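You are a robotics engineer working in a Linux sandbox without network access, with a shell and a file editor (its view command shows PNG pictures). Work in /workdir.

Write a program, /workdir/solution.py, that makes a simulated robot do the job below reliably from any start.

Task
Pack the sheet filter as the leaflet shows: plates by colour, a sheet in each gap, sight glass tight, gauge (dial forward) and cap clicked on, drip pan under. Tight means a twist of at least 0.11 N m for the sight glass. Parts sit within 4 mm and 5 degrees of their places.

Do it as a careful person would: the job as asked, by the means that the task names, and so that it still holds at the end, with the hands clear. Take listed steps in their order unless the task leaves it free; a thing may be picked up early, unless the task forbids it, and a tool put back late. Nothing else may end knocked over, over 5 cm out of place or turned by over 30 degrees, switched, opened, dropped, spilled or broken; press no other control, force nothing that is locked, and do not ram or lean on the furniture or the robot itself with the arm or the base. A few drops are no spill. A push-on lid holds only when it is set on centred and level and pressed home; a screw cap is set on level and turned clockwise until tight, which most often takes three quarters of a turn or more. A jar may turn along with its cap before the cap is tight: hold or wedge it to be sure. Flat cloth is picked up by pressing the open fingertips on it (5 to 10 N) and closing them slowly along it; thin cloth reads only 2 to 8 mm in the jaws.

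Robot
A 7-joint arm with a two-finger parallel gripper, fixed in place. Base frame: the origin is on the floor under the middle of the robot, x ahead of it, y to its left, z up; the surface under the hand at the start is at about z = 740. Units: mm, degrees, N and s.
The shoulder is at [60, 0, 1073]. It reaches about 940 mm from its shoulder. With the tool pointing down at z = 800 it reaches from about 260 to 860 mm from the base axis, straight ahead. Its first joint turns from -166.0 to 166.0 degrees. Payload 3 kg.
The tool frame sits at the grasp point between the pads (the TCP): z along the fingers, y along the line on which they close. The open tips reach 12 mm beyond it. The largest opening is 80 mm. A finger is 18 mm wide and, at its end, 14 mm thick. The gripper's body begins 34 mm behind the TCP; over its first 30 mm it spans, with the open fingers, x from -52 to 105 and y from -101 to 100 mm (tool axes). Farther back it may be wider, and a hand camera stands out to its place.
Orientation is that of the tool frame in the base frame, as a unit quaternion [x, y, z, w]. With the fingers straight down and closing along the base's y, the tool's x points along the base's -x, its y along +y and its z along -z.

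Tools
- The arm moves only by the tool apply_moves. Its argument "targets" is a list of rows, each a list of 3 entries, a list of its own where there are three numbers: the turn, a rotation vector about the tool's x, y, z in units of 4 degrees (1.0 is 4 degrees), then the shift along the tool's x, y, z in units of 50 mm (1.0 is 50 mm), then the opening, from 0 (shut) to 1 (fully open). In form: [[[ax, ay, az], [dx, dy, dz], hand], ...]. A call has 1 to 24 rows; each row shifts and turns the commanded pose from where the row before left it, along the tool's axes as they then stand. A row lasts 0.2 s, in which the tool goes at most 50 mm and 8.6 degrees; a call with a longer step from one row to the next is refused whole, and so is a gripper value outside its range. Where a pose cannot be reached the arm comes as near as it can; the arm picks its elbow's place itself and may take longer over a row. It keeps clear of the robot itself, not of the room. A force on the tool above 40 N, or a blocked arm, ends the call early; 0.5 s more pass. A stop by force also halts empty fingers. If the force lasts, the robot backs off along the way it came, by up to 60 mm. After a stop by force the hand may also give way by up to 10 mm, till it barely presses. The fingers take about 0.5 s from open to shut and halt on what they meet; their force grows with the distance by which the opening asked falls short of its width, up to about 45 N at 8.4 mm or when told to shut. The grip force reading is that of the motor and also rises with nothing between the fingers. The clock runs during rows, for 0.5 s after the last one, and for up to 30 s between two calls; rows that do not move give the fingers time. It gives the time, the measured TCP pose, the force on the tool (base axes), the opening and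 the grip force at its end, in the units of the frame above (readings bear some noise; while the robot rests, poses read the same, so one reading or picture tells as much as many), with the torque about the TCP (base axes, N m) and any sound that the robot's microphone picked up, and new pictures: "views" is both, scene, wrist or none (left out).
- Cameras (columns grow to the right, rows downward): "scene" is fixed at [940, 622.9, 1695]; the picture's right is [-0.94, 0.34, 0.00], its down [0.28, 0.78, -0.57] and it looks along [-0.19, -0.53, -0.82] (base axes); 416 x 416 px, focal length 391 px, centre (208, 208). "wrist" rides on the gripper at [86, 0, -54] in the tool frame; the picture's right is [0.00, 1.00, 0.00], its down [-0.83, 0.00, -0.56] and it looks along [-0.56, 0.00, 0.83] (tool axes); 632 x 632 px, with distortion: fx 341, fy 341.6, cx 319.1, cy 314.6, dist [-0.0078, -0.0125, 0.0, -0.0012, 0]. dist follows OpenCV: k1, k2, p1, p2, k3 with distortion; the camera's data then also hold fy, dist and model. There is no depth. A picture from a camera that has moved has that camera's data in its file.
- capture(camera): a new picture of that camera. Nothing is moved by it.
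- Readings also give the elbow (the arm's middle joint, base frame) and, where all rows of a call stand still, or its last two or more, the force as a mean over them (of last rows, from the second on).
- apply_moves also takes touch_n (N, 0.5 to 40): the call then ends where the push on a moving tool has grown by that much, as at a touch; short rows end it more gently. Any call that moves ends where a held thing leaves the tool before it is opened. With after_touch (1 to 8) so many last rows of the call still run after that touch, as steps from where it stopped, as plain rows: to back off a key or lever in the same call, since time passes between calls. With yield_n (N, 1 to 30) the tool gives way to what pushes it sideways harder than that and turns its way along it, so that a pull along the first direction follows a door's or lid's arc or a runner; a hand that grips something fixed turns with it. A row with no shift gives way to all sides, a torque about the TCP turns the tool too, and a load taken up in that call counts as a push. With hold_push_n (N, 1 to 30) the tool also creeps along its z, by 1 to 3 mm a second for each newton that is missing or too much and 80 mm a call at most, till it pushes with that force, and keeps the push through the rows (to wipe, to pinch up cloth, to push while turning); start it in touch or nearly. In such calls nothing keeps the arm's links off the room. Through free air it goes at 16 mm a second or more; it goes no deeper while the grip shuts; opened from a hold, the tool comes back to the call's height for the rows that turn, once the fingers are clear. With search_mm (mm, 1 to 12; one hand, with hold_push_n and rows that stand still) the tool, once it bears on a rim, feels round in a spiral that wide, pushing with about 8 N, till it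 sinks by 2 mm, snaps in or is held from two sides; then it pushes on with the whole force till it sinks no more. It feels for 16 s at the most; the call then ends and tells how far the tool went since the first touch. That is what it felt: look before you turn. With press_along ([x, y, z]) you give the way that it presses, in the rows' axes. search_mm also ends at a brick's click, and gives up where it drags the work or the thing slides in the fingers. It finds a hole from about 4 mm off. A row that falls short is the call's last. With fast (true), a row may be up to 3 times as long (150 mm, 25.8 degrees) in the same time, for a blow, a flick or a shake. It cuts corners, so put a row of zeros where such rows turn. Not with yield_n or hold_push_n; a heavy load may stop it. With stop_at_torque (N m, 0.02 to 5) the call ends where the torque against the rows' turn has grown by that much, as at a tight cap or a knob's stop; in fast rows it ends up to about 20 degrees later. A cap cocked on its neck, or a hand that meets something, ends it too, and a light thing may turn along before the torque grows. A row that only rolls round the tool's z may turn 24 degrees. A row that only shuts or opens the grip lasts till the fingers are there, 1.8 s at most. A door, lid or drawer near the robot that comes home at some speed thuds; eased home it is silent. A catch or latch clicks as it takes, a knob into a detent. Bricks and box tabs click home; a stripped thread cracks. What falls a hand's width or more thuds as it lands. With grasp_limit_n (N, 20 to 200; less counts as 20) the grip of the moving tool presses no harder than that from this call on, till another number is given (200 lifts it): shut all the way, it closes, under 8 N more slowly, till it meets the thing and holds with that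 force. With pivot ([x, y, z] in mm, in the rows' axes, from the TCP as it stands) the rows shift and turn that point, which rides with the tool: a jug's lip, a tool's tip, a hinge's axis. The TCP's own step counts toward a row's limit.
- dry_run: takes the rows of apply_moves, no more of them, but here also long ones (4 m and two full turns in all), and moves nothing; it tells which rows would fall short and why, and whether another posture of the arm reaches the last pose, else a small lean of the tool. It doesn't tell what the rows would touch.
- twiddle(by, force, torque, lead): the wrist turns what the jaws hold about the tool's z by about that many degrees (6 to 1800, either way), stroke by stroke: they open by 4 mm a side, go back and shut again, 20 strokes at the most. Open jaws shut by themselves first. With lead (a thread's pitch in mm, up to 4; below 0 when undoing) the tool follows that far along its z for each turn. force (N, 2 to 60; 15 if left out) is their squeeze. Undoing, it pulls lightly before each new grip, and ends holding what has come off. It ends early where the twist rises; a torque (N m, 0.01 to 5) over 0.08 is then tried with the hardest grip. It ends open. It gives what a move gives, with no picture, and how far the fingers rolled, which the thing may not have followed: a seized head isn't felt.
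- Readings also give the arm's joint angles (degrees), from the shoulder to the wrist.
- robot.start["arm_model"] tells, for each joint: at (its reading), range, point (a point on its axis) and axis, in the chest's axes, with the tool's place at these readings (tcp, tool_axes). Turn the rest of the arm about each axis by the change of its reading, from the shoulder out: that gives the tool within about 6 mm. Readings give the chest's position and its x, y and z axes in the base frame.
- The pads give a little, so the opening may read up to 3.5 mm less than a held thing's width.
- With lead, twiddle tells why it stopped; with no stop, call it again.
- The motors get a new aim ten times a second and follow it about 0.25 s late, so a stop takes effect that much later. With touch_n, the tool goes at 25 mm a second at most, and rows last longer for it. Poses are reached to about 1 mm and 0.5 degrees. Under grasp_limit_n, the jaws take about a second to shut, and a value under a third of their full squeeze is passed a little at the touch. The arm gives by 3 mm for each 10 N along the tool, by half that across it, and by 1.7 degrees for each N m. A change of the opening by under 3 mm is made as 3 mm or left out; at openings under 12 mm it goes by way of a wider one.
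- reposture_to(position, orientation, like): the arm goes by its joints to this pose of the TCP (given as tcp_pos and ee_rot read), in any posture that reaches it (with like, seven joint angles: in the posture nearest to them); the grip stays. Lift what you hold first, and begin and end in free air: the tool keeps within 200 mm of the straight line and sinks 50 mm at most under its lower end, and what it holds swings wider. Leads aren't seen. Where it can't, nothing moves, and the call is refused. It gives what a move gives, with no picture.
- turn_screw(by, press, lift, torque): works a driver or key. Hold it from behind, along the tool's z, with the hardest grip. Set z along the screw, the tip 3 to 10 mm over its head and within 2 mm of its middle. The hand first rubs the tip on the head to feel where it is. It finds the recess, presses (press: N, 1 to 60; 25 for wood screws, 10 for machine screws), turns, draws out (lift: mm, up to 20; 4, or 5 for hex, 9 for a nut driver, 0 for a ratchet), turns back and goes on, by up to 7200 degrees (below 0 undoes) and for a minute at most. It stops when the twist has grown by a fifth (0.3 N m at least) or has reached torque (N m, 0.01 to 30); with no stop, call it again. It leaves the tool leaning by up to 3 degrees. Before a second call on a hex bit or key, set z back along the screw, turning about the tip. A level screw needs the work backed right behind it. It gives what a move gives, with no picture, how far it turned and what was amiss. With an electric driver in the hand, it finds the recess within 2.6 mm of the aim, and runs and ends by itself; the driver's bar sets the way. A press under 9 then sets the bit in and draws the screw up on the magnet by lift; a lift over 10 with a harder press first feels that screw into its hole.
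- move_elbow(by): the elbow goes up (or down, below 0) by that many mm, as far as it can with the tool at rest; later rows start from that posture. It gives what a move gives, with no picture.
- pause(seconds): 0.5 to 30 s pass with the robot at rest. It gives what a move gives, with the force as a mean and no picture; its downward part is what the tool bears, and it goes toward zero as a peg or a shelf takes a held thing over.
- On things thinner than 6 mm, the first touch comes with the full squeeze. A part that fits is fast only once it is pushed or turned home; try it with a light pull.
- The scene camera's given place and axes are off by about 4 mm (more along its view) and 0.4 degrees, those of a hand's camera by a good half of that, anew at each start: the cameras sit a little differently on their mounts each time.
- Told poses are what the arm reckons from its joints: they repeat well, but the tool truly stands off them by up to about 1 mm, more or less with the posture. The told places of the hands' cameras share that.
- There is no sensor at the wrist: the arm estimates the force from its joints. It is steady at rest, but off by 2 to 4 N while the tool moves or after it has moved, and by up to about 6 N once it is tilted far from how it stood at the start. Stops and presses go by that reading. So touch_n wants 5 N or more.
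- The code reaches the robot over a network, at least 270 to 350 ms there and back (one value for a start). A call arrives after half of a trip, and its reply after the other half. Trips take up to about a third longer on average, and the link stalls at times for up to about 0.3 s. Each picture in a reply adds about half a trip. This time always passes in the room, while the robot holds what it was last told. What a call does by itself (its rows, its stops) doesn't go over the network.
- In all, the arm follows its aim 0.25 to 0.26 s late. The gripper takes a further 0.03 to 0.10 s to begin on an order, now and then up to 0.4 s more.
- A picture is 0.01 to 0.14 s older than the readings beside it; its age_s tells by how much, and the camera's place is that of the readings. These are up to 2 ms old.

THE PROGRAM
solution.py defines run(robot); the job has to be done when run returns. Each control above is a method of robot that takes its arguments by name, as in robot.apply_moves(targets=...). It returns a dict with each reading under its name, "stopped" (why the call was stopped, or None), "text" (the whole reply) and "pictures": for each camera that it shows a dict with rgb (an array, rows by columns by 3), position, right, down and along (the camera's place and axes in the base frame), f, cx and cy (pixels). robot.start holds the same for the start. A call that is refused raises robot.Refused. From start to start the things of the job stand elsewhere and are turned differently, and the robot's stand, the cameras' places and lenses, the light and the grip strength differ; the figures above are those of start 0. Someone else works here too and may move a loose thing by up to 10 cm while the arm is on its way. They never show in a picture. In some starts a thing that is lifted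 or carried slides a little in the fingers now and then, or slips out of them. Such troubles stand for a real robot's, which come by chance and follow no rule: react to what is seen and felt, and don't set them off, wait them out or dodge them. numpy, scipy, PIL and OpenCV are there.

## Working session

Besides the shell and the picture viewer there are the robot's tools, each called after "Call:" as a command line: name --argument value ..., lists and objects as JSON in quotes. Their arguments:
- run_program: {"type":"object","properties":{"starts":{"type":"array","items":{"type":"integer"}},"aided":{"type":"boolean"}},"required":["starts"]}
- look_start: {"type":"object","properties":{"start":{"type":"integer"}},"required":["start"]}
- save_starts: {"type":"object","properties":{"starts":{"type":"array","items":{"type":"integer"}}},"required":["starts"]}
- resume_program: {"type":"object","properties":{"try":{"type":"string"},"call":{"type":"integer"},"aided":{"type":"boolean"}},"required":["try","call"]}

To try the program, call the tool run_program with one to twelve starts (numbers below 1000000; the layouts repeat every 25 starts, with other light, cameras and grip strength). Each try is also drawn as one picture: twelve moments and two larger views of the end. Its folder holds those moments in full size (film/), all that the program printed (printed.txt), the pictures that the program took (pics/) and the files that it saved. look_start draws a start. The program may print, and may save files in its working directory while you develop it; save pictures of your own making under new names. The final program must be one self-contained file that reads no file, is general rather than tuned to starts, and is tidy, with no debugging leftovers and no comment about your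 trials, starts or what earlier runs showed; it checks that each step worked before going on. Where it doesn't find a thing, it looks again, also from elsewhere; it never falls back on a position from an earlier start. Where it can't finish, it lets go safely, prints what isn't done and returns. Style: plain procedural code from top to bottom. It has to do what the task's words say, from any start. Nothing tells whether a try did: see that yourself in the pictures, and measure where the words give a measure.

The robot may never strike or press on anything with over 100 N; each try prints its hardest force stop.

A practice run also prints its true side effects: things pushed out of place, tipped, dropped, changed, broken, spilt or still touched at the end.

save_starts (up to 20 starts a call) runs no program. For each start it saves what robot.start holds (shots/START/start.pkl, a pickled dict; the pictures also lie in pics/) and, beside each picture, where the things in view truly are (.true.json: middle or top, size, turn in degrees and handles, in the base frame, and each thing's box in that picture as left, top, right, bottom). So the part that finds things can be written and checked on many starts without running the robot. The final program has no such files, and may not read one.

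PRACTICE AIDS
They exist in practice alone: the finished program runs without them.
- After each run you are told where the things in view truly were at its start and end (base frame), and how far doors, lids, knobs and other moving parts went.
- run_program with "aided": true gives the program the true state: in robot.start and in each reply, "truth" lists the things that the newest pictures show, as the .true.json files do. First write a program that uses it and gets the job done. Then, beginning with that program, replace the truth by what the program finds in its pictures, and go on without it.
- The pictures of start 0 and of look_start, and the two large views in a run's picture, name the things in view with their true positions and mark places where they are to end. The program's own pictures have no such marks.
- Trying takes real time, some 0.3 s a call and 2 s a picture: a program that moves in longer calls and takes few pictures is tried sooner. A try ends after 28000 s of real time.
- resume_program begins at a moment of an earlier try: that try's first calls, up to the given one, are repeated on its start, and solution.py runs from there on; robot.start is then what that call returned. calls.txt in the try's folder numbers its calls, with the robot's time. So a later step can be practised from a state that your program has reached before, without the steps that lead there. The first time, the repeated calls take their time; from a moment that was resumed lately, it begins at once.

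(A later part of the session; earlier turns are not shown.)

Call:
run_program --starts '[61,89,75,69,72,83,68,73,84,76,82,87]'

```text
start 61: the program ran to its end; ended at 1284 s after 604 calls; force stops 0; side effects: none; picture: runs/031_start61/film.png
truly, at the start (base frame, mm): inlet plate middle [342.0, -487.0, 813.0], turned 74.0 degrees; outlet plate middle [370.0, -391.0, 813.0], turned 74.0 degrees; inlet plate middle [356.0, -439.0, 813.0], turned 74.0 degrees; outlet plate middle [384.0, -343.0, 813.0], turned 74.0 degrees; filter sheet middle [523.0, -641.0, 810.0], turned 61.0 degrees; filter sheet middle [541.0, -608.0, 810.0], turned 61.0 degrees; filter sheet middle [560.0, -575.0, 810.0], turned 61.0 degrees; filter sheet middle [578.0, -542.0, 810.0], turned 61.0 degrees; filter sheet middle [597.0, -508.0, 810.0], turned 61.0 degrees; drip pan middle [866.0, -295.0, 755.0], turned 40.0 degrees; pressure gauge middle [899.0, -193.0, 756.0], turned 15.0 degrees; sight glass middle [900.0, -103.0, 787.0], turned 26.0 degrees; vent cap middle [860.0, -58.0, 757.0], turned -53.0 degrees; leaflet middle [590.0, -93.0, 873.0], turned 46.0 degrees; plate holder middle [363.0, -415.0, 753.0], turned 74.0 degrees
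truly, at the end (base frame, mm): inlet plate middle [591.0, -383.0, 843.0], turned 45.0 degrees; outlet plate middle [609.0, -365.0, 843.0], turned 45.0 degrees; inlet plate middle [628.0, -347.0, 843.0], turned 45.0 degrees; outlet plate middle [645.0, -329.0, 843.0], turned 45.0 degrees; filter sheet middle [582.0, -394.0, 840.0], turned 45.0 degrees; filter sheet middle [600.0, -375.0, 840.0], turned 45.0 degrees; filter sheet middle [618.0, -356.0, 840.0], turned 45.0 degrees; filter sheet middle [637.0, -338.0, 840.0], turned 45.0 degrees; filter sheet middle [655.0, -320.0, 840.0], turned 45.0 degrees; drip pan middle [634.0, -371.0, 755.0], turned 44.0 degrees; pressure gauge middle [537.0, -436.0, 895.0], turned 43.0 degrees; sight glass middle [699.0, -276.0, 891.0], turned 53.0 degrees; vent cap middle [699.0, -276.0, 928.0], turned -52.0 degrees; leaflet middle [590.0, -93.0, 873.0], turned 46.0 degrees
The filter is packed.
1398

start 89: the program ran to its end; ended at 941 s after 401 calls; force stops 0; side effects: none; picture: runs/031_start89/film.png
truly, at the start (base frame, mm): inlet plate middle [223.0, -420.0, 813.0], turned 30.0 degrees; outlet plate middle [309.0, -370.0, 813.0], turned 30.0 degrees; inlet plate middle [266.0, -395.0, 813.0], turned 30.0 degrees; outlet plate middle [353.0, -345.0, 813.0], turned 30.0 degrees; filter sheet middle [430.0, -619.0, 810.0], turned 46.0 degrees; filter sheet middle [456.0, -592.0, 810.0], turned 46.0 degrees; filter sheet middle [482.0, -564.0, 810.0], turned 46.0 degrees; filter sheet middle [509.0, -537.0, 810.0], turned 46.0 degrees; filter sheet middle [535.0, -509.0, 810.0], turned 46.0 degrees; drip pan middle [756.0, -258.0, 755.0], turned 10.0 degrees; pressure gauge middle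 [946.0, -122.0, 759.0], turned -128.0 degrees; sight glass middle [890.0, -96.0, 787.0], turned 44.0 degrees; vent cap middle [845.0, -32.0, 757.0], turned 74.0 degrees; leaflet middle [602.0, 71.0, 873.0], turned 51.0 degrees
truly, at the end (base frame, mm): inlet plate middle [521.0, -313.0, 843.0], turned 45.0 degrees; outlet plate middle [539.0, -295.0, 843.0], turned 45.0 degrees; inlet plate middle [558.0, -277.0, 843.0], turned 45.0 degrees; outlet plate middle [575.0, -258.0, 843.0], turned 45.0 degrees; filter sheet middle [512.0, -322.0, 840.0], turned 45.0 degrees; filter sheet middle [530.0, -303.0, 840.0], turned 45.0 degrees; filter sheet middle [549.0, -287.0, 840.0], turned 45.0 degrees; filter sheet middle [567.0, -267.0, 840.0], turned 45.0 degrees; filter sheet middle [584.0, -249.0, 840.0], turned 45.0 degrees; drip pan middle [561.0, -299.0, 755.0], turned 45.0 degrees; pressure gauge middle [466.0, -366.0, 895.0], turned 45.0 degrees; sight glass middle [629.0, -206.0, 891.0], turned 161.0 degrees; vent cap middle [629.0, -206.0, 928.0], turned 120.0 degrees; leaflet middle [602.0, 71.0, 873.0], turned 51.0 degrees
The filter is packed.
1299

start 75: the program ran to its end; ended at 1032 s after 473 calls; force stops 0; side effects: none; picture: runs/031_start75/film.png
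truly, at the start (base frame, mm): inlet plate middle [532.0, -252.0, 813.0], turned 98.0 degrees; outlet plate middle [518.0, -153.0, 813.0], turned 98.0 degrees; inlet plate middle [525.0, -203.0, 813.0], turned 98.0 degrees; outlet plate middle [510.0, -104.0, 813.0], turned 98.0 degrees; filter sheet middle [809.0, -257.0, 810.0], turned 77.0 degrees; filter sheet middle [818.0, -220.0, 810.0], turned 77.0 degrees; filter sheet middle [826.0, -183.0, 810.0], turned 77.0 degrees; filter sheet middle [834.0, -146.0, 810.0], turned 77.0 degrees; filter sheet middle [842.0, -109.0, 810.0], turned 77.0 degrees; drip pan middle [791.0, 313.0, 755.0], turned 76.0 degrees; pressure gauge middle [838.0, 453.0, 790.0], turned 76.0 degrees; sight glass middle [775.0, 454.0, 763.0], turned 151.0 degrees; vent cap middle [695.0, 489.0, 757.0], turned 76.0 degrees; plate holder middle [521.0, -178.0, 753.0], turned 98.0 degrees
truly, at the end (base frame, mm): inlet plate middle [689.0, 47.0, 843.0], turned 90.0 degrees; outlet plate middle [689.0, 72.0, 843.0], turned 90.0 degrees; inlet plate middle [689.0, 97.0, 843.0], turned 90.0 degrees; outlet plate middle [689.0, 124.0, 843.0], turned 90.0 degrees; filter sheet middle [690.0, 138.0, 840.0], turned 90.0 degrees; filter sheet middle [689.0, 111.0, 840.0], turned 90.0 degrees; filter sheet middle [689.0, 85.0, 840.0], turned 90.0 degrees; filter sheet middle [690.0, 59.0, 840.0], turned 90.0 degrees; filter sheet middle [690.0, 34.0, 840.0], turned 90.0 degrees; drip pan middle [708.0, 86.0, 755.0], turned 90.0 degrees; pressure gauge middle [688.0, -29.0, 895.0], turned 90.0 degrees; sight glass middle [690.0, 199.0, 891.0], turned -94.0 degrees; vent cap middle [690.0, 199.0, 928.0], turned 95.0 degrees; plate holder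 middle [521.0, -178.0, 753.0], turned 98.0 degrees
The filter is packed.
1231

start 69: the program ran to its end; ended at 1097 s after 471 calls; force stops 0; side effects: none; picture: runs/031_start69/film.png
truly, at the start (base frame, mm): inlet plate middle [499.0, -110.0, 813.0], turned 96.0 degrees; outlet plate middle [488.0, -11.0, 813.0], turned 96.0 degrees; inlet plate middle [493.0, -60.0, 813.0], turned 96.0 degrees; outlet plate middle [482.0, 39.0, 813.0], turned 96.0 degrees; filter sheet middle [641.0, -249.0, 810.0], turned 56.0 degrees; filter sheet middle [662.0, -218.0, 810.0], turned 56.0 degrees; filter sheet middle [683.0, -186.0, 810.0], turned 56.0 degrees; filter sheet middle [704.0, -155.0, 810.0], turned 56.0 degrees; filter sheet middle [726.0, -123.0, 810.0], turned 56.0 degrees; drip pan middle [754.0, 329.0, 755.0], turned 88.0 degrees; pressure gauge middle [622.0, 409.0, 764.0], turned -148.0 degrees; sight glass middle [720.0, 517.0, 787.0], turned 63.0 degrees; vent cap middle [658.0, 549.0, 757.0], turned 63.0 degrees; plate holder middle [491.0, -35.0, 753.0], turned 96.0 degrees; sheet holder middle [683.0, -186.0, 757.0], turned 56.0 degrees
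truly, at the end (base frame, mm): inlet plate middle [689.0, 97.0, 843.0], turned 90.0 degrees; outlet plate middle [689.0, 122.0, 843.0], turned 90.0 degrees; inlet plate middle [690.0, 149.0, 843.0], turned 90.0 degrees; outlet plate middle [691.0, 174.0, 843.0], turned 90.0 degrees; filter sheet middle [690.0, 187.0, 840.0], turned 90.0 degrees; filter sheet middle [691.0, 162.0, 840.0], turned 90.0 degrees; filter sheet middle [691.0, 135.0, 840.0], turned 90.0 degrees; filter sheet middle [691.0, 110.0, 840.0], turned 90.0 degrees; filter sheet middle [690.0, 84.0, 840.0], turned 90.0 degrees; drip pan middle [709.0, 136.0, 755.0], turned 90.0 degrees; pressure gauge middle [688.0, 21.0, 895.0], turned 90.0 degrees; sight glass middle [690.0, 249.0, 891.0], turned 101.0 degrees; vent cap middle [690.0, 249.0, 928.0], turned 123.0 degrees; plate holder middle [491.0, -35.0, 753.0], turned 96.0 degrees
The filter is packed.
1264

start 72: the program ran to its end; ended at 1114 s after 516 calls; force stops 0; side effects: none; picture: runs/031_start72/film.png
truly, at the start (base frame, mm): inlet plate middle [256.0, -551.0, 813.0], turned 43.0 degrees; outlet plate middle [329.0, -483.0, 813.0], turned 43.0 degrees; inlet plate middle [293.0, -517.0, 813.0], turned 43.0 degrees; outlet plate middle [365.0, -449.0, 813.0], turned 43.0 degrees; filter sheet middle [312.0, -700.0, 810.0], turned 35.0 degrees; filter sheet middle [343.0, -678.0, 810.0], turned 35.0 degrees; filter sheet middle [374.0, -656.0, 810.0], turned 35.0 degrees; filter sheet middle [405.0, -634.0, 810.0], turned 35.0 degrees; filter sheet middle [436.0, -612.0, 810.0], turned 35.0 degrees; drip pan middle [743.0, -368.0, 755.0], turned 35.0 degrees; pressure gauge middle [874.0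, -196.0, 790.0], turned 44.0 degrees; sight glass middle [816.0, -157.0, 764.0], turned 30.0 degrees; vent cap middle [771.0, -91.0, 757.0], turned 44.0 degrees; leaflet middle [545.0, -104.0, 873.0], turned 44.0 degrees
truly, at the end (base frame, mm): inlet plate middle [521.0, -454.0, 843.0], turned 45.0 degrees; outlet plate middle [538.0, -437.0, 843.0], turned 45.0 degrees; inlet plate middle [558.0, -418.0, 843.0], turned 45.0 degrees; outlet plate middle [576.0, -400.0, 843.0], turned 45.0 degrees; filter sheet middle [585.0, -391.0, 840.0], turned 45.0 degrees; filter sheet middle [567.0, -409.0, 840.0], turned 45.0 degrees; filter sheet middle [549.0, -429.0, 840.0], turned 45.0 degrees; filter sheet middle [529.0, -445.0, 840.0], turned 45.0 degrees; filter sheet middle [512.0, -465.0, 840.0], turned 45.0 degrees; drip pan middle [562.0, -441.0, 755.0], turned 45.0 degrees; pressure gauge middle [466.0, -507.0, 895.0], turned 45.0 degrees; sight glass middle [629.0, -347.0, 891.0], turned -164.0 degrees; vent cap middle [629.0, -347.0, 928.0], turned 14.0 degrees; leaflet middle [545.0, -104.0, 873.0], turned 44.0 degrees
The filter is packed.
1335

start 83: the program ran to its end; ended at 897 s after 393 calls; force stops 0; side effects: none; picture: runs/031_start83/film.png
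truly, at the start (base frame, mm): inlet plate middle [513.0, -180.0, 813.0], turned 81.0 degrees; outlet plate middle [528.0, -81.0, 813.0], turned 81.0 degrees; inlet plate middle [520.0, -131.0, 813.0], turned 81.0 degrees; outlet plate middle [536.0, -32.0, 813.0], turned 81.0 degrees; filter sheet middle [861.0, -78.0, 810.0], turned 90.0 degrees; filter sheet middle [861.0, -40.0, 810.0], turned 90.0 degrees; filter sheet middle [861.0, -2.0, 810.0], turned 90.0 degrees; filter sheet middle [861.0, 36.0, 810.0], turned 90.0 degrees; filter sheet middle [861.0, 74.0, 810.0], turned 90.0 degrees; drip pan middle [730.0, 328.0, 755.0], turned 121.0 degrees; pressure gauge middle [794.0, 482.0, 790.0], turned 79.0 degrees; sight glass middle [702.0, 502.0, 764.0], turned 120.0 degrees; vent cap middle [650.0, 510.0, 757.0], turned 79.0 degrees; leaflet middle [401.0, 402.0, 873.0], turned 89.0 degrees
truly, at the end (base frame, mm): inlet plate middle [640.0, 97.0, 843.0], turned 90.0 degrees; outlet plate middle [640.0, 122.0, 843.0], turned 90.0 degrees; inlet plate middle [639.0, 149.0, 843.0], turned 90.0 degrees; outlet plate middle [641.0, 174.0, 843.0], turned 90.0 degrees; filter sheet middle [639.0, 187.0, 840.0], turned 90.0 degrees; filter sheet middle [640.0, 162.0, 840.0], turned 90.0 degrees; filter sheet middle [640.0, 135.0, 840.0], turned 90.0 degrees; filter sheet middle [640.0, 109.0, 840.0], turned 90.0 degrees; filter sheet middle [640.0, 83.0, 840.0], turned 90.0 degrees; drip pan middle [658.0, 135.0, 755.0], turned 90.0 degrees; pressure gauge middle [638.0, 21.0, 895.0], turned 92.0 degrees; sight glass middle [640.0, 249.0, 891.0], turned -111.0 degrees; vent cap middle [640.0, 249.0, 928.0], turned 32.0 degrees; leaflet middle [401.0,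 402.0, 873.0], turned 89.0 degrees
The filter is packed.
1058

start 68: the program ran to its end; ended at 911 s after 392 calls; force stops 1, the hardest at 40 N; side effects: none; picture: runs/031_start68/film.png
truly, at the start (base frame, mm): inlet plate middle [115.0, -517.0, 813.0], turned 41.0 degrees; outlet plate middle [190.0, -452.0, 813.0], turned 41.0 degrees; inlet plate middle [152.0, -484.0, 813.0], turned 41.0 degrees; outlet plate middle [228.0, -419.0, 813.0], turned 41.0 degrees; filter sheet middle [381.0, -603.0, 810.0], turned 25.0 degrees; filter sheet middle [415.0, -588.0, 810.0], turned 25.0 degrees; filter sheet middle [450.0, -572.0, 810.0], turned 25.0 degrees; filter sheet middle [484.0, -556.0, 810.0], turned 25.0 degrees; filter sheet middle [519.0, -540.0, 810.0], turned 25.0 degrees; drip pan middle [628.0, -243.0, 755.0], turned 73.0 degrees; pressure gauge middle [775.0, -116.0, 759.0], turned -95.0 degrees; sight glass middle [722.0, -104.0, 787.0], turned 59.0 degrees; vent cap middle [643.0, -62.0, 757.0], turned -173.0 degrees; leaflet middle [406.0, -109.0, 873.0], turned 45.0 degrees; plate holder middle [171.0, -468.0, 753.0], turned 41.0 degrees
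truly, at the end (base frame, mm): inlet plate middle [450.0, -384.0, 843.0], turned 45.0 degrees; outlet plate middle [468.0, -366.0, 843.0], turned 45.0 degrees; inlet plate middle [487.0, -347.0, 843.0], turned 45.0 degrees; outlet plate middle [505.0, -329.0, 843.0], turned 45.0 degrees; filter sheet middle [440.0, -394.0, 840.0], turned 45.0 degrees; filter sheet middle [459.0, -375.0, 840.0], turned 45.0 degrees; filter sheet middle [476.0, -356.0, 840.0], turned 45.0 degrees; filter sheet middle [496.0, -339.0, 840.0], turned 45.0 degrees; filter sheet middle [513.0, -320.0, 840.0], turned 45.0 degrees; drip pan middle [490.0, -371.0, 755.0], turned 45.0 degrees; pressure gauge middle [395.0, -436.0, 895.0], turned 45.0 degrees; sight glass middle [558.0, -276.0, 891.0], turned 98.0 degrees; vent cap middle [558.0, -276.0, 928.0], turned 147.0 degrees; leaflet middle [406.0, -109.0, 873.0], turned 45.0 degrees
The filter is packed.
1132

start 73: the program ran to its end; ended at 351 s after 139 calls; force stops 0; side effects: sf plate on the floor; picture: runs/031_start73/film.png
truly, at the start (base frame, mm): inlet plate middle [848.0, 201.0, 813.0], turned -102.0 degrees; outlet plate middle [827.0, 103.0, 813.0], turned -102.0 degrees; inlet plate middle [838.0, 152.0, 813.0], turned -102.0 degrees; outlet plate middle [816.0, 55.0, 813.0], turned -102.0 degrees; filter sheet middle [559.0, 152.0, 810.0], turned -72.0 degrees; filter sheet middle [571.0, 116.0, 810.0], turned -72.0 degrees; filter sheet middle [583.0, 80.0, 810.0], turned -72.0 degrees; filter sheet middle [595.0, 44.0, 810.0], turned -72.0 degrees; filter sheet middle [607.0, 8.0, 810.0], turned -72.0 degrees; drip pan middle [545.0, -319.0, 755.0], turned -75.0 degrees; pressure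 gauge middle [544.0, -449.0, 756.0], turned 83.0 degrees; sight glass middle [615.0, -481.0, 787.0], turned -81.0 degrees; vent cap middle [684.0, -469.0, 757.0], turned -81.0 degrees; sheet holder middle [583.0, 80.0, 757.0], turned -72.0 degrees
truly, at the end (base frame, mm): inlet plate middle [660.0, -96.0, 843.0], turned -90.0 degrees; outlet plate middle [827.0, 103.0, 813.0], turned -102.0 degrees; outlet plate middle [817.0, 54.0, 813.0], turned -102.0 degrees; filter sheet middle [559.0, 152.0, 810.0], turned -72.0 degrees; filter sheet middle [571.0, 116.0, 810.0], turned -72.0 degrees; filter sheet middle [583.0, 80.0, 810.0], turned -72.0 degrees; filter sheet middle [595.0, 44.0, 810.0], turned -72.0 degrees; filter sheet middle [607.0, 8.0, 810.0], turned -72.0 degrees; drip pan middle [545.0, -319.0, 755.0], turned -75.0 degrees; pressure gauge middle [544.0, -449.0, 756.0], turned 83.0 degrees; sight glass middle [615.0, -481.0, 787.0], turned -81.0 degrees; vent cap middle [684.0, -469.0, 757.0], turned -81.0 degrees
Stopped: the second red plate is not to be seen. Not done: second red plate, first blue plate, second blue plate, sheet 1, sheet 2, sheet 3, sheet 4, sheet 5, gauge, sight glass, cap, drip pan.
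637

start 84: the program ran to its end; ended at 921 s after 379 calls; force stops 0; side effects: none; picture: runs/031_start84/film.png
truly, at the start (base frame, mm): inlet plate middle [733.0, 412.0, 813.0], turned -69.0 degrees; outlet plate middle [769.0, 319.0, 813.0], turned -69.0 degrees; inlet plate middle [751.0, 365.0, 813.0], turned -69.0 degrees; outlet plate middle [787.0, 272.0, 813.0], turned -69.0 degrees; filter sheet middle [501.0, 315.0, 810.0], turned -83.0 degrees; filter sheet middle [506.0, 277.0, 810.0], turned -83.0 degrees; filter sheet middle [510.0, 239.0, 810.0], turned -83.0 degrees; filter sheet middle [515.0, 202.0, 810.0], turned -83.0 degrees; filter sheet middle [519.0, 164.0, 810.0], turned -83.0 degrees; drip pan middle [619.0, -124.0, 755.0], turned 73.0 degrees; pressure gauge middle [594.0, -255.0, 752.0], turned -17.0 degrees; sight glass middle [713.0, -287.0, 776.0], turned -79.0 degrees; sheet holder middle [510.0, 239.0, 757.0], turned -83.0 degrees
truly, at the end (base frame, mm): inlet plate middle [660.0, 104.0, 843.0], turned -90.0 degrees; outlet plate middle [660.0, 78.0, 843.0], turned -90.0 degrees; inlet plate middle [660.0, 51.0, 843.0], turned -90.0 degrees; outlet plate middle [661.0, 27.0, 843.0], turned -90.0 degrees; filter sheet middle [661.0, 13.0, 840.0], turned -90.0 degrees; filter sheet middle [660.0, 39.0, 840.0], turned -90.0 degrees; filter sheet middle [660.0, 66.0, 840.0], turned -90.0 degrees; filter sheet middle [659.0, 91.0, 840.0], turned -90.0 degrees; filter sheet middle [661.0, 117.0, 840.0], turned -90.0 degrees; drip pan middle [638.0, 65.0, 755.0], turned -90.0 degrees; pressure gauge middle [662.0, 179.0, 895.0], turned -92.0 degrees; sight glass middle [660.0, -49.0, 891.0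], turned 126.0 degrees; vent cap middle [660.0, -49.0, 928.0], turned -141.0 degrees; sheet holder middle [510.0, 239.0, 757.0], turned -83.0 degrees
The filter is packed.
1360

start 76: the program ran to its end; ended at 885 s after 380 calls; force stops 0; side effects: none; picture: runs/031_start76/film.png
truly, at the start (base frame, mm): inlet plate middle [545.0, -409.0, 813.0], turned 118.0 degrees; outlet plate middle [499.0, -321.0, 813.0], turned 118.0 degrees; inlet plate middle [522.0, -365.0, 813.0], turned 118.0 degrees; outlet plate middle [475.0, -277.0, 813.0], turned 118.0 degrees; filter sheet middle [784.0, -366.0, 810.0], turned 120.0 degrees; filter sheet middle [765.0, -333.0, 810.0], turned 120.0 degrees; filter sheet middle [746.0, -299.0, 810.0], turned 120.0 degrees; filter sheet middle [727.0, -266.0, 810.0], turned 120.0 degrees; filter sheet middle [709.0, -233.0, 810.0], turned 120.0 degrees; drip pan middle [745.0, 156.0, 755.0], turned 112.0 degrees; pressure gauge middle [750.0, 375.0, 751.0], turned 69.0 degrees; sight glass middle [699.0, 323.0, 787.0], turned 74.0 degrees; vent cap middle [640.0, 360.0, 757.0], turned 171.0 degrees; leaflet middle [426.0, 101.0, 873.0], turned 94.0 degrees
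truly, at the end (base frame, mm): inlet plate middle [640.0, -103.0, 843.0], turned 90.0 degrees; outlet plate middle [640.0, -78.0, 843.0], turned 90.0 degrees; inlet plate middle [640.0, -52.0, 843.0], turned 90.0 degrees; outlet plate middle [640.0, -26.0, 843.0], turned 90.0 degrees; filter sheet middle [641.0, -118.0, 840.0], turned 90.0 degrees; filter sheet middle [640.0, -91.0, 840.0], turned 90.0 degrees; filter sheet middle [641.0, -66.0, 840.0], turned 90.0 degrees; filter sheet middle [639.0, -40.0, 840.0], turned 90.0 degrees; filter sheet middle [640.0, -14.0, 840.0], turned 90.0 degrees; drip pan middle [659.0, -65.0, 755.0], turned 90.0 degrees; pressure gauge middle [638.0, -179.0, 895.0], turned 87.0 degrees; sight glass middle [640.0, 49.0, 891.0], turned 31.0 degrees; vent cap middle [640.0, 49.0, 928.0], turned -171.0 degrees; leaflet middle [426.0, 101.0, 873.0], turned 94.0 degrees
The filter is packed.
1199

start 82: the program ran to its end; ended at 951 s after 409 calls; force stops 0; side effects: none; picture: runs/031_start82/film.png
truly, at the start (base frame, mm): inlet plate middle [296.0, -417.0, 813.0], turned 65.0 degrees; outlet plate middle [338.0, -326.0, 813.0], turned 65.0 degrees; inlet plate middle [317.0, -371.0, 813.0], turned 65.0 degrees; outlet plate middle [359.0, -280.0, 813.0], turned 65.0 degrees; filter sheet middle [474.0, -573.0, 810.0], turned 61.0 degrees; filter sheet middle [493.0, -540.0, 810.0], turned 61.0 degrees; filter sheet middle [511.0, -507.0, 810.0], turned 61.0 degrees; filter sheet middle [530.0, -473.0, 810.0], turned 61.0 degrees; filter sheet middle [548.0, -440.0, 810.0], turned 61.0 degrees; drip pan middle [795.0, -160.0, 755.0], turned 54.0 degrees; pressure gauge middle [950.0, -144.0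, 790.0], turned 32.0 degrees; sight glass middle [904.0, -98.0, 763.0], turned -148.0 degrees; vent cap middle [872.0, -19.0, 757.0], turned 32.0 degrees; leaflet middle [532.0, 17.0, 873.0], turned 51.0 degrees
truly, at the end (base frame, mm): inlet plate middle [556.0, -278.0, 843.0], turned 45.0 degrees; outlet plate middle [573.0, -260.0, 843.0], turned 45.0 degrees; inlet plate middle [593.0, -241.0, 843.0], turned 45.0 degrees; outlet plate middle [611.0, -223.0, 843.0], turned 45.0 degrees; filter sheet middle [546.0, -287.0, 840.0], turned 45.0 degrees; filter sheet middle [565.0, -268.0, 840.0], turned 45.0 degrees; filter sheet middle [582.0, -250.0, 840.0], turned 45.0 degrees; filter sheet middle [601.0, -232.0, 840.0], turned 45.0 degrees; filter sheet middle [620.0, -215.0, 840.0], turned 45.0 degrees; drip pan middle [597.0, -263.0, 755.0], turned 45.0 degrees; pressure gauge middle [501.0, -330.0, 895.0], turned 45.0 degrees; sight glass middle [664.0, -170.0, 891.0], turned -91.0 degrees; vent cap middle [664.0, -170.0, 928.0], turned -71.0 degrees; leaflet middle [532.0, 17.0, 873.0], turned 51.0 degrees
The filter is packed.
1222

start 87: the program ran to its end; ended at 887 s after 386 calls; force stops 0; side effects: none; picture: runs/031_start87/film.png
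truly, at the start (base frame, mm): inlet plate middle [90.0, -528.0, 813.0], turned 27.0 degrees; outlet plate middle [179.0, -483.0, 813.0], turned 27.0 degrees; inlet plate middle [135.0, -506.0, 813.0], turned 27.0 degrees; outlet plate middle [224.0, -461.0, 813.0], turned 27.0 degrees; filter sheet middle [377.0, -728.0, 810.0], turned 34.0 degrees; filter sheet middle [408.0, -707.0, 810.0], turned 34.0 degrees; filter sheet middle [440.0, -686.0, 810.0], turned 34.0 degrees; filter sheet middle [472.0, -665.0, 810.0], turned 34.0 degrees; filter sheet middle [503.0, -644.0, 810.0], turned 34.0 degrees; drip pan middle [609.0, -314.0, 755.0], turned -92.0 degrees; pressure gauge middle [861.0, -276.0, 790.0], turned 62.0 degrees; sight glass middle [792.0, -241.0, 787.0], turned 62.0 degrees; vent cap middle [730.0, -209.0, 757.0], turned 62.0 degrees; leaflet middle [474.0, -126.0, 873.0], turned 47.0 degrees; oak stave middle [801.0, -50.0, 800.0], turned 45.0 degrees; oak stave middle [831.0, -20.0, 800.0], turned 45.0 degrees
truly, at the end (base frame, mm): inlet plate middle [450.0, -454.0, 843.0], turned 45.0 degrees; outlet plate middle [467.0, -436.0, 843.0], turned 45.0 degrees; inlet plate middle [487.0, -418.0, 843.0], turned 45.0 degrees; outlet plate middle [505.0, -400.0, 843.0], turned 45.0 degrees; filter sheet middle [440.0, -464.0, 840.0], turned 45.0 degrees; filter sheet middle [459.0, -446.0, 840.0], turned 45.0 degrees; filter sheet middle [476.0, -427.0, 840.0], turned 45.0 degrees; filter sheet middle [495.0, -409.0, 840.0], turned 45.0 degrees; filter sheet middle [514.0, -392.0, 840.0], turned 45.0 degrees; drip pan middle [490.0, -440.0, 755.0], turned 45.0 degrees; pressure gauge middle [395.0, -507.0, 895.0], turned 45.0 degrees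; sight glass middle [558.0, -347.0, 891.0], turned 171.0 degrees; vent cap middle [558.0, -347.0, 928.0], turned 32.0 degrees; leaflet middle [474.0, -126.0, 873.0], turned 47.0 degrees; oak stave middle [801.0, -50.0, 800.0], turned 45.0 degrees
The filter is packed.
938
```

```bash
cd /workdir; grep -n "plan second red" runs/031_start73/log.txt | head -2; awk '/plan first red/{f=1} f' runs/031_start73/log.txt | sed -E 's/  +/ /g' | cut -c1-250 | sed -n 17,62p; python3 dev/sm.py 031 420
```

```text
68:plan second red plate: direct 26 best 26 of 1 here 21 there 45
126:plan second red plate: direct 23 best 23 of 1 here 28 there 45
set down left 0.0 over -0.4
 [45] 144.7 apply n1 [659.1, -96.1, 899.5] F [0.4, 0.0, 0.7] w 7.0 27.7 q [-8, 20, -1, 123, 4, 28, -12]
 [46] 146.1 apply n2 [659.1, -96.1, 899.5] F [0.9, -0.3, 0.9] w 13.0 0.0 q [-8, 20, -1, 123, 4, 28, -12] mean force: [0.83, -0.16, 0.69]
 [47] 147.7 apply n4 [649.4, -95.9, 948.2] F [-0.2, 0.6, 0.4] w 13.0 0.0 q [-8, 13, -2, 124, 3, 33, -12]
 [48] capture wrist
confirm1 first red plate moved [0.2 0.3] colour 0.99 0.83 [-38.9 -2.3 39.5] yaw 0.0 tilt 0.0
off 0.9 0.0
plan second red plate: direct 26 best 26 of 1 here 21 there 45
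 [49] 149.8 apply n2 [649.5, -96.0, 948.4] F [-0.3, 0.8, 0.9] w 29.9 0.0 q [-8, 13, -2, 124, 3, 33, -12] mean force: [-0.2, 0.76, 0.88]
 [50] 152.3 repos n0 [829.3, 154.4, 919.0] F [2.1, -0.4, 1.0] w 29.9 0.1 q [12, 48, 0, 71, -5, 52, 27]
 [51] capture wrist
confirm1 second red plate moved [0.5 0. ] colour 0.90 0.86 [-287.2 175.7 10. ] yaw -12.3 tilt 0.0
 [52] 153.9 apply n1 [833.0, 152.8, 899.7] F [0.9, -0.2, 0.9] w 29.9 0.0 q [12, 50, -1, 70, -5, 50, 27]
 [53] 155.9 apply n4 {'touch_n': 8} [837.7, 151.6, 869.9] F [-0.2, 0.5, 1.5] w 29.9 0.0 q [12, 54, -1, 68, -5, 49, 27]
 [54] 157.3 apply n2 [837.6, 151.6, 869.8] F [-0.1, 0.6, 1.3] w 7.0 27.7 q [12, 54, -1, 68, -5, 49, 27] mean force: [-0.11, 0.58, 1.31]
took second red plate lean 10 drop 0 o30
 [55] 159.8 apply n8 [837.5, 151.5, 1008.9] F [1.1, -1.4, -0.3] w 7.0 28.3 q [12, 45, 0, 63, -4, 63, 26]
 [56] 161.9 repos n0 [779.2, -17.3, 1100.0] F [0.9, 0.2, 1.9] w 0.0 22.0 q [-1, 22, 0, 89, 0, 55, 4] heard: thud stopped: the held thing left the tool; the commanded pose is now the measured one
TROUBLE the arm was stopped on its way (the held thing left the tool; the commanded pose is now the measured one)
 [57] 162.9 apply n1 [779.3, -17.2, 1099.7] F [0.9, 0.4, 1.7] w 0.0 21.7 q [-1, 22, 0, 89, 0, 55, 5] mean force: [0.76, 0.26, 1.7] heard: thud, thud
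 [58] 164.3 apply n2 [779.3, -17.2, 1099.7] F [0.7, 0.2, 1.7] w 12.0 0.0 q [-1, 22, 0, 89, 0, 55, 5] mean force: [0.78, 0.23, 1.72]
 [59] 165.9 apply n4 [766.6, -17.2, 1148.0] F [-0.2, -0.6, -0.3] w 12.0 0.1 q [-1, 18, 0, 87, 0, 60, 4]
 [60] 167.6 apply n2 [766.6, -17.2, 1147.8] F [-0.2, -0.5, -0.4] w 80.0 0.1 q [-1, 18, 0, 87, 0, 60, 4] mean force: [-0.19, -0.59, -0.29]
 [61] 169.8 repos n0 [740.7, 28.3, 1215.9] F [0.8, -0.9, 2.4] w 80.0 0.1 q [6, 19, -1, 75, -9, 79, 52]
 [62] capture wrist
 [63] 173.8 repos n0 [737.9, -59.3, 1216.8] F [-0.5, 0.2, 1.9] w 80.0 0.0 q [-10, 19, 3, 74, 8, 80, -52]
 [64] capture wrist
confirm2 second red plate moved [8.8 4.6] colour 0.01 0.16 [-111. 123.4 238.9] yaw -6.9 tilt 5.4
 [65] 176.8 repos n0 [691.3, -14.3, 1276.0] F [0.0, -0.3, 1.4] w 80.0 0.0 q [-2, 9, 0, 79, 0, 83, 0]
 [66] capture wrist
second red plate 0.04 [-6.8 23.8 9.5] yaw -163.2 tilt 11.3
 [67] 182.2 repos n0 [760.4, 25.6, 1189.8] F [-0.1, -0.9, 0.8] w 80.0 0.0 q [6, 24, -1, 70, -12, 80, 68]
 [68] capture wrist
 [69] 185.4 repos n0 [766.7, -16.2, 1196.2] F [-0.2, 0.3, 1.6] w 80.0 0.1 q [-3, 31, 3, 57, -2, 91, 1]
 [70] capture wrist
 [71] 188.6 repos n0 [757.5, -58.5, 1189.5] F [-0.4, 0.3, 1.0] w 80.0 0.0 q [-10, 24, 3, 70, 12, 80, -68]
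 [72] capture wrist
second red plate 0.07 [ 4.5 31.2 9.4] yaw -169.5 tilt 12.1
 [73] 195.1 repos n0 [737.4, 133.5, 1287.4] F [-1.2, 0.1, 0.3] w 80.0 0.1 q [14, 24, -1, 56, -6, 90, 36]
 [74] capture wrist
 [75] 198.4 repos n0 [750.1, 18.6, 1286.8] F [-0.1, 0.6, 1.4] w 80.0 0.1 q [-1, 25, 0, 55, 7, 91, -36]
 [76] capture wrist
 [77] 201.6 repos n0 [609.6, 16.3, 1306.0] F [0.0, 0.1, 2.1] w 80.0 0.0 q [6, 1, -4, 82, 0, 96, 33]
 [78] capture wrist
 [79] 204.7 repos n0 [608.4, -46.4, 1305.8] F [0.1, -0.3, -0.3] w 80.0 0.1 q [2, 2, -7, 81, 0, 97, -33]
 [80] capture wrist
## 031_start61 cap 0.34; 2 sheet 2 mv4.3 col0.09 sh0.94; 2 sheet 5 mv3.9 col0.67 sh0.97; plan drip pan: direct inf best 340 of 55 here 6 there 3; hand drip pan 0.77 -2.1 -0.2 3.4 -0.1 -1.3 0.1; 2 drip pan mv3.2 col0.88 sh0.86; drip pan off 231.2 44.9; plan drip pan: direct inf best 185 of 28 here 60 there 3; STOP drip pan  [237] stopped in row 3: the held thing left the tool; the commanded pose is now the measured one; TROUBLE the 
## 031_start68 gauge 0.39; 2 sheet 2 mv3.2 col0.95 sh0.95; plan gauge: direct inf best 258 of 193 here 25 there 277; 1 gauge mv1.2 col0.94 sh0.13; 2 gauge mv5.3 col0.9 sh0.74; STOP cap  [306] stopped in row 3: the force on the tool passed its limit at 40 N (the readings are from after the stop); the c; TROUBLE the arm ran into something (stopped in row 3: the force on the tool passed its limit at 40 N (the readings are from after t
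## 031_start69 cap 0.39; 2 sheet 5 mv3.3 col0.67 sh0.98; plan gauge: direct inf best 167 of 193 here 2 there 247; plan sight glass: direct inf best 95 of 55 here 8 there 1; room: drag; stroke -178 to -155 grip [-501616] lean 0 o22; stroke -155 to -134 grip [-50-516] lean 0 o22; stroke -134 to -113 grip [-50 -2616] lean 0 o22; stroke -113 to -68 grip [-12 -9242] lean 15 o60; stroke -68 to -53 grip [0 -8118] lean 0 o36; stroke -54 to
## 031_start72 cap 0.35; 2 sheet 1 mv3.4 col0.83 sh0.91; 2 sheet 4 mv4.8 col0.64 sh0.92; 2 gauge mv4.1 col0.96 sh0.75; 2 sight glass mv1.8 col0.53 sh0.48; plan sight glass: direct inf best 258 of 109 here 6 there 1; hand sight glass 0.8 -0.6 0.2 -0.1 -0 3.3 0; 2 sight glass mv3.1 col0.5 sh0.32; plan sight glass: direct inf best 169 of 55 here 12 there 1; hand sight glass 0.78 -1.9 -0.1 1.8 -0 -3.4 -0; 2 sight glass mv4.0 col0.59 sh
## 031_start73 HEARD second red heard: thud stopped: the held thing left; STOP second red  [56] 1stopped: the held thing left the tool; the commanded pose is now the measured one; TROUBLE the arm was stopped on its way (the held thing left the tool; the commanded pose is now the measured one); HEARD second red heard: thud, thud; 2 second red plate mv8.8 col0.01 sh0.16; second red plate 0.04; second red plate 0.07; second red plate 
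## 031_start75 cap 0.38; 2 sheet 1 mv3.5 col0.72 sh0.91; plan drip pan: direct inf best 166 of 42 here 92 there 19; drip pan off 330.8 179.9;    refused reposture_to it found no way there; nothing moved; room: drag; 2 gauge mv7.3 col0.58 sh0.28; 2 sight glass mv1.6 col0.61 sh0.35; plan sight glass: direct inf best 209 of 109 here 6 there 1; plan sight glass: direct inf best 125 of 55 here 17 there 1; sight glass set down left 3.8 o
## 031_start76 2 sheet 1 mv7.3 col0.59 sh0.98; sheet 1 off 1.6 3.7; plan gauge: direct inf best 289 of 193 here 8 there 229; plan gauge: direct 154 best 154 of 193 here 65 there 229; 1 gauge mv0.9 col0.88 sh0.53; hand gauge 0.45 0 -0 0.6 0.2 0.1 -0.2; 1 gauge mv0.7 col0.86 sh0.37; 2 gauge mv5.4 col0.96 sh0.76; gauge off 0.3 3.3; stroke -178 to -110 grip [ 50 -3316] lean 0 o22; stroke -111 to -50 grip [0 -8118] lean 0 o36; stroke -5
## 031_start82 2 sheet 3 mv4.0 col0.66 sh0.95; 2 sheet 4 mv3.4 col0.57 sh0.96; room: drag; 2 gauge mv3.6 col0.62 sh0.7; hand gauge 0.31 0.3 -1.3 -0.6 -6.7 -0 2.5; 2 sight glass mv7.5 col0.41 sh0.32; plan sight glass: direct inf best 223 of 109 here 1 there 1; plan sight glass: direct inf best 127 of 55 here 17 there 1; hand sight glass 1 -4.4 0.1 2.2 0 0.9 0; 2 cap mv3.3 col0.48 sh0.81; stroke -178 to -101 grip [-50 -3317] lean 4 o
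## 031_start83 cap 0.37; 2 sheet 5 mv3.1 col0.65 sh0.99; hand gauge 0.59 1.3 0 -1 -0.1 -3.8 0.1; 1 gauge mv1.6 col0.69 sh0.49; 2 sight glass mv5.2 col0.63 sh0.78; plan sight glass: direct inf best 211 of 109 here 6 there 1; 2 sight glass mv3.4 col0.53 sh0.37; plan sight glass: direct inf best 129 of 55 here 12 there 1; stroke -178 to -80 grip [-12 -8042] lean 15 o60; room: drag; stroke -80 to -20 grip [ 0 -100 29] lean 60 o0
## 031_start84 cap 0.07; 2 sheet 1 mv7.6 col0.6 sh0.96; sheet 1 off 1.0 3.8;    refused reposture_to it found no way there; nothing moved; 2 gauge mv3.9 col0.92 sh0.68; plan gauge: direct 155 best 155 of 193 here 169 there 319; hand gauge 0.44 -0.1 0.3 1.2 0 0.2 -0; plan sight glass: direct inf best 129 of 55 here 13 there 1; 2 cap mv1.1 col0.42 sh0.17; stroke -179 to -74 grip [0 -8119] lean 10 o36; stroke -75 to -23 grip [0 -8120]
## 031_start87 2 sheet 1 mv3.3 col0.61 sh0.98; 2 sheet 3 mv3.1 col0.95 sh0.95; hand gauge 0.47 -0.2 -0.1 -0.4 -0.4 -0.1 0.1; STOP sight glass  [247] stopped in row 3: the held thing left the tool; the commanded pose is now the measured one; TROUBLE the sight glass slipped out of the fingers; 2 sight glass mv2.6 col0.52 sh0.31; hand sight glass 0.44 0.6 0.1 -1 -0 -1.1 -0; HEARD drip pan heard: thud stopped: the held thing left; STOP
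## 031_start89 gauge 0.36; 2 sheet 1 mv4.9 col0.56 sh0.96; 2 sheet 3 mv4.5 col0.12 sh0.92; 2 sheet 5 mv3.8 col0.64 sh0.99; 2 sight glass mv5.2 col0.68 sh0.65; 2 sight glass mv3.5 col0.63 sh0.74; plan gauge: direct inf best 385 of 385 here 1 there 312;    refused reposture_to it found no way there; nothing moved;    refused reposture_to it found no way there; nothing moved; plan gauge: direct 158 best 158 of 193 here 107 there 312; 
```

View /workdir/runs/031_start73/film.png

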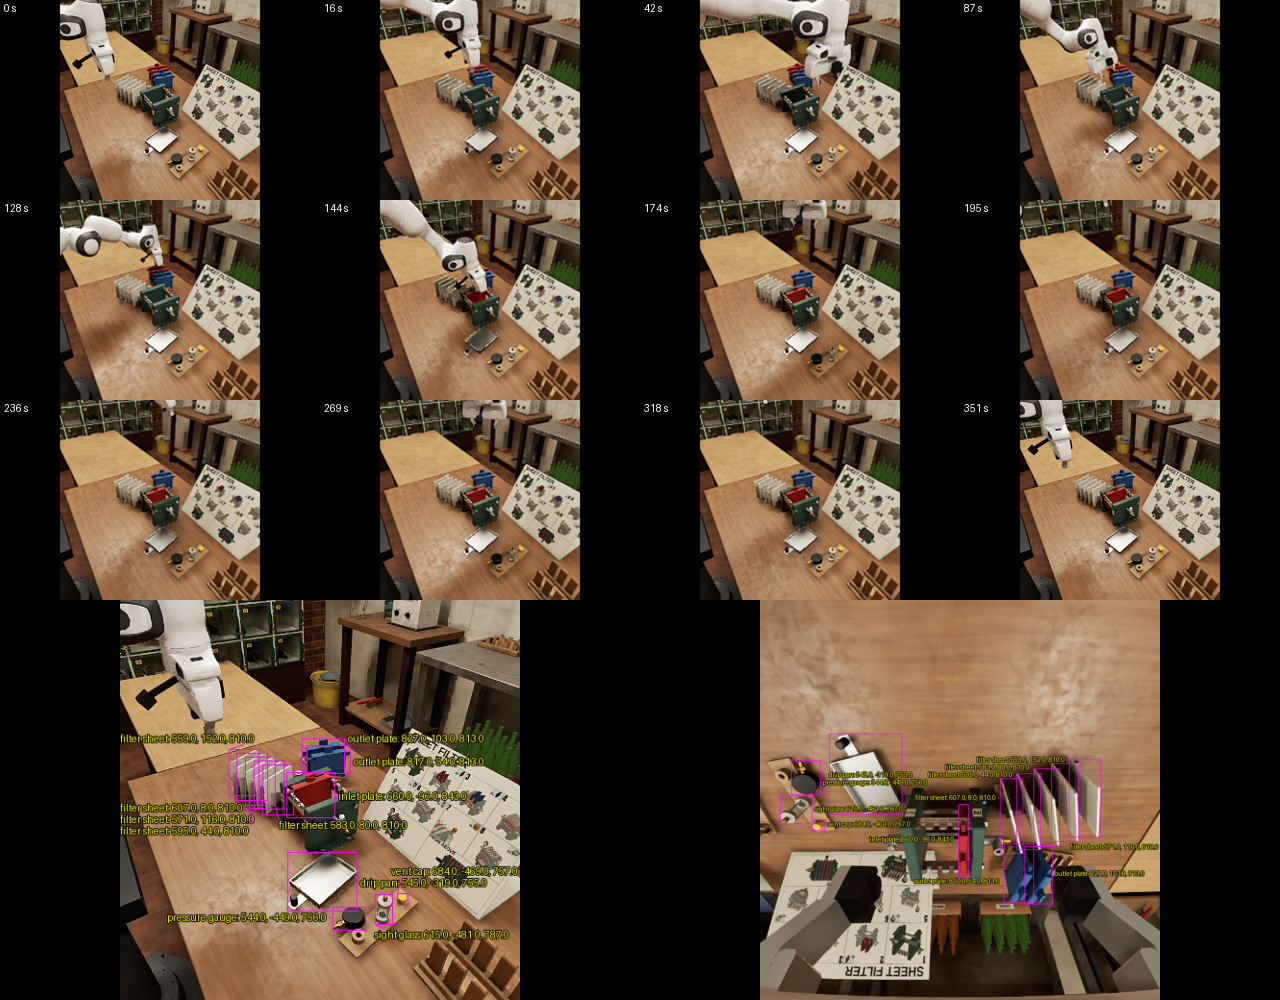

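```bash
cd /workdir; grep -n -B4 -A1 "passed its limit at 40 N (the readings" runs/031_start68/log.txt | head -8 | sed -E "s/'press_along': \[[^]]*\]//; s/  +/ /g" | cut -c1-210; echo; for r in 031_start82 031_start84; do grep -A5 "^touches at" runs/$r/log.txt | grep hold_push | sed -E "s/'press_along': \[[^]]*\]//; s/  +/ /g; s/q \[[^]]*\]//" | cut -c1-170; done; echo; grep -B3 -A14 "heard: thud" runs/031_start87/log.txt | sed -E "s/'press_along': \[[^]]*\]//; s/  +/ /g; s/q \[[^]]*\]//" | cut -c1-150 | head -24
```

```text
410- [303] 722.5 apply n2 {'touch_n': 7} [557.8, -276.4, 936.9] F [-0.7, -1.2, -0.8] w 21.3 27.6 q [-29, 21, -1, 109, 5, 66, 12]
411-touches at 3.3
412- [304] 724.9 apply n8 {'hold_push_n': 14, } [557.8, -276.4, 934.1] F [-5.4, 1.5, 12.5] w 21.3 27.2 q [-29, 21, -1, 109, 5, 65, 12] mean force: [-5.26, 1.45, 12.48] heard: snap
413- [305] 727.4 apply n8 {'hold_push_n': 22, } [557.8, -276.5, 934.0] F [-8.4, 3.4, 21.2] w 21.3 26.8 q [-29, 21, -1, 109, 5, 65, 12] mean force: [-8.47, 3.39, 21.26]
414: [306] 728.6 apply n8 {'hold_push_n': 30, } [558.3, -276.7, 933.1] F [-4.5, -0.6, 1.8] w 21.1 27.2 q [-29, 21, -1, 109, 5, 65, 12] mean force: [-9.07, 3.6, 24.52] stops so far: 1, the hardest at 40 N stoppe
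415:TROUBLE the arm ran into something (stopped in row 3: the force on the tool passed its limit at 40 N (the readings are from after the stop); the commanded pose is now the measured one)
416- [307] 729.8 apply n1 [559.0, -276.8, 957.3] F [-0.3, -1.8, -0.7] w 21.1 27.7 q [-29, 19, -2, 108, 5, 68, 12] heard: pop stops so far: 1, the hardest at 40 N

 [241] 492.3 apply n8 {'hold_push_n': 14, } [501.5, -330.1, 911.4] F [-1.1, 2.4, 12.6] w 49.0 34.4  mean force: [-1.22, 2.23, 11.37]
 [242] 494.8 apply n8 {'hold_push_n': 22, } [500.8, -329.7, 910.0] F [-1.8, 5.1, 20.8] w 49.0 33.9  mean force: [-2.19, 5.06, 19.78] heard: snap
 [243] 497.2 apply n8 {'hold_push_n': 30, } [500.8, -330.1, 909.1] F [-4.3, 6.1, 29.4] w 49.0 33.6  mean force: [-3.38, 6.19, 28.71]
 [244] 499.6 apply n8 {'hold_push_n': 1, } [500.8, -330.0, 909.0] F [-2.4, -0.6, 0.9] w 49.0 33.8  mean force: [-2.31, -0.01, 2.65]
 [337] 771.8 apply n8 {'hold_push_n': 14, } [664.4, -170.7, 932.0] F [-4.3, 0.2, 14.2] w 20.6 33.9  mean force: [-1.39, -0.07, 10.72] heard: snap
 [338] 774.2 apply n8 {'hold_push_n': 22, } [664.4, -170.6, 931.8] F [-4.4, 1.3, 22.9] w 20.6 33.8  mean force: [-4.02, 1.19, 21.25]
 [339] 776.7 apply n8 {'hold_push_n': 30, } [664.4, -170.8, 930.5] F [-5.5, 2.4, 29.8] w 20.6 33.9  mean force: [-5.61, 2.19, 29.03]
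 [340] 779.1 apply n8 {'hold_push_n': 1, } [664.3, -170.7, 930.6] F [2.4, -1.0, 0.9] w 20.6 34.1  mean force: [1.99, -0.6, 4.06]
 [256] 563.5 apply n8 {'hold_push_n': 14, } [651.6, 184.9, 915.3] F [-2.8, 0.2, 12.6] w 48.7 39.0  mean force: [-2.84, 0.05, 11.32]
 [257] 565.9 apply n8 {'hold_push_n': 22, } [651.3, 185.0, 914.4] F [-4.8, -0.6, 22.1] w 48.7 38.3  mean force: [-4.47, -0.13, 20.2] heard: snap
 [258] 568.3 apply n8 {'hold_push_n': 30, } [651.5, 185.0, 914.3] F [-6.5, -1.5, 30.6] w 48.9 38.9  mean force: [-6.01, -1.04, 28.58]
 [259] 570.8 apply n8 {'hold_push_n': 1, } [651.6, 184.9, 914.4] F [-0.4, 3.6, -1.6] w 48.7 39.0  mean force: [-0.82, 2.4, 2.64]
 [331] 792.2 apply n8 {'hold_push_n': 14, } [659.8, -49.0, 932.7] F [-5.8, 0.7, 15.3] w 21.0 39.3  mean force: [-4.48, 0.46, 12.32] heard: snap
 [332] 794.6 apply n8 {'hold_push_n': 22, } [659.8, -49.0, 932.7] F [-8.6, 1.1, 22.8] w 21.0 39.0  mean force: [-8.17, 1.01, 21.48]
 [333] 797.0 apply n8 {'hold_push_n': 30, } [660.0, -48.9, 930.4] F [-11.9, 1.1, 29.8] w 21.0 39.3  mean force: [-11.44, 1.17, 28.18]
 [334] 799.4 apply n8 {'hold_push_n': 1, } [660.0, -48.9, 930.5] F [-2.0, 0.1, 1.5] w 21.0 38.7  mean force: [-2.38, 0.28, 3.81]

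 [317] 717.1 apply n3 [626.7, -263.3, 801.3] F [1.7, -0.3, -1.3] w 2.7 32.0 
 [318] 720.4 repos n0 [720.2, -124.2, 827.9] F [-0.6, -1.4, -1.5] w 2.7 32.5 
 [319] 722.6 repos n0 [701.8, -272.1, 970.4] F [0.3, -0.9, -1.5] w 2.7 31.7 
 [320] 725.1 repos n0 [683.2, -443.9, 1010.2] F [-2.9, -3.5, -1.4] w 0.0 24.0  heard: thud stopped: the held thing left the tool; the commanded pose i
TROUBLE the arm was stopped on its way (the held thing left the tool; the commanded pose is now the measured one)
 [321] 726.9 apply n1 [687.5, -439.0, 1011.5] F [1.8, -1.0, -0.1] w 0.0 24.2  mean force: [1.45, -0.7, -0.34]
 [322] 728.3 apply n2 [687.5, -439.0, 1011.3] F [1.8, -0.9, -0.1] w 17.0 0.1  mean force: [1.82, -0.93, -0.09]
 [323] 730.1 apply n4 [681.0, -434.8, 1060.7] F [-0.7, -0.6, 0.9] w 17.0 0.2 
 [324] 731.8 apply n2 [681.1, -434.9, 1061.0] F [-0.9, -0.7, 0.7] w 79.7 0.1  mean force: [-0.81, -0.68, 0.67]
 [325] 736.3 repos n0 [700.2, -398.6, 967.2] F [1.2, -0.5, 0.0] w 79.7 0.1 
 [326] capture wrist
 [327] 741.0 repos n0 [621.3, -502.9, 967.0] F [1.0, -0.5, 0.1] w 79.7 0.1 
 [328] capture wrist
confirm2 drip pan moved [9.6 0.1] colour 0.40 0.38 [ 121.7 -222.2 0. ] yaw -85.0 tilt 0.0
 [329] 745.5 repos n0 [639.8, -434.6, 986.6] F [0.8, -2.3, 0.9] w 79.7 0.0 
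 [330] capture wrist
drip pan 0.62 [ 125.7 -232.5 0. ] yaw -84.5 tilt 0.0
off 136.9 84.5
```

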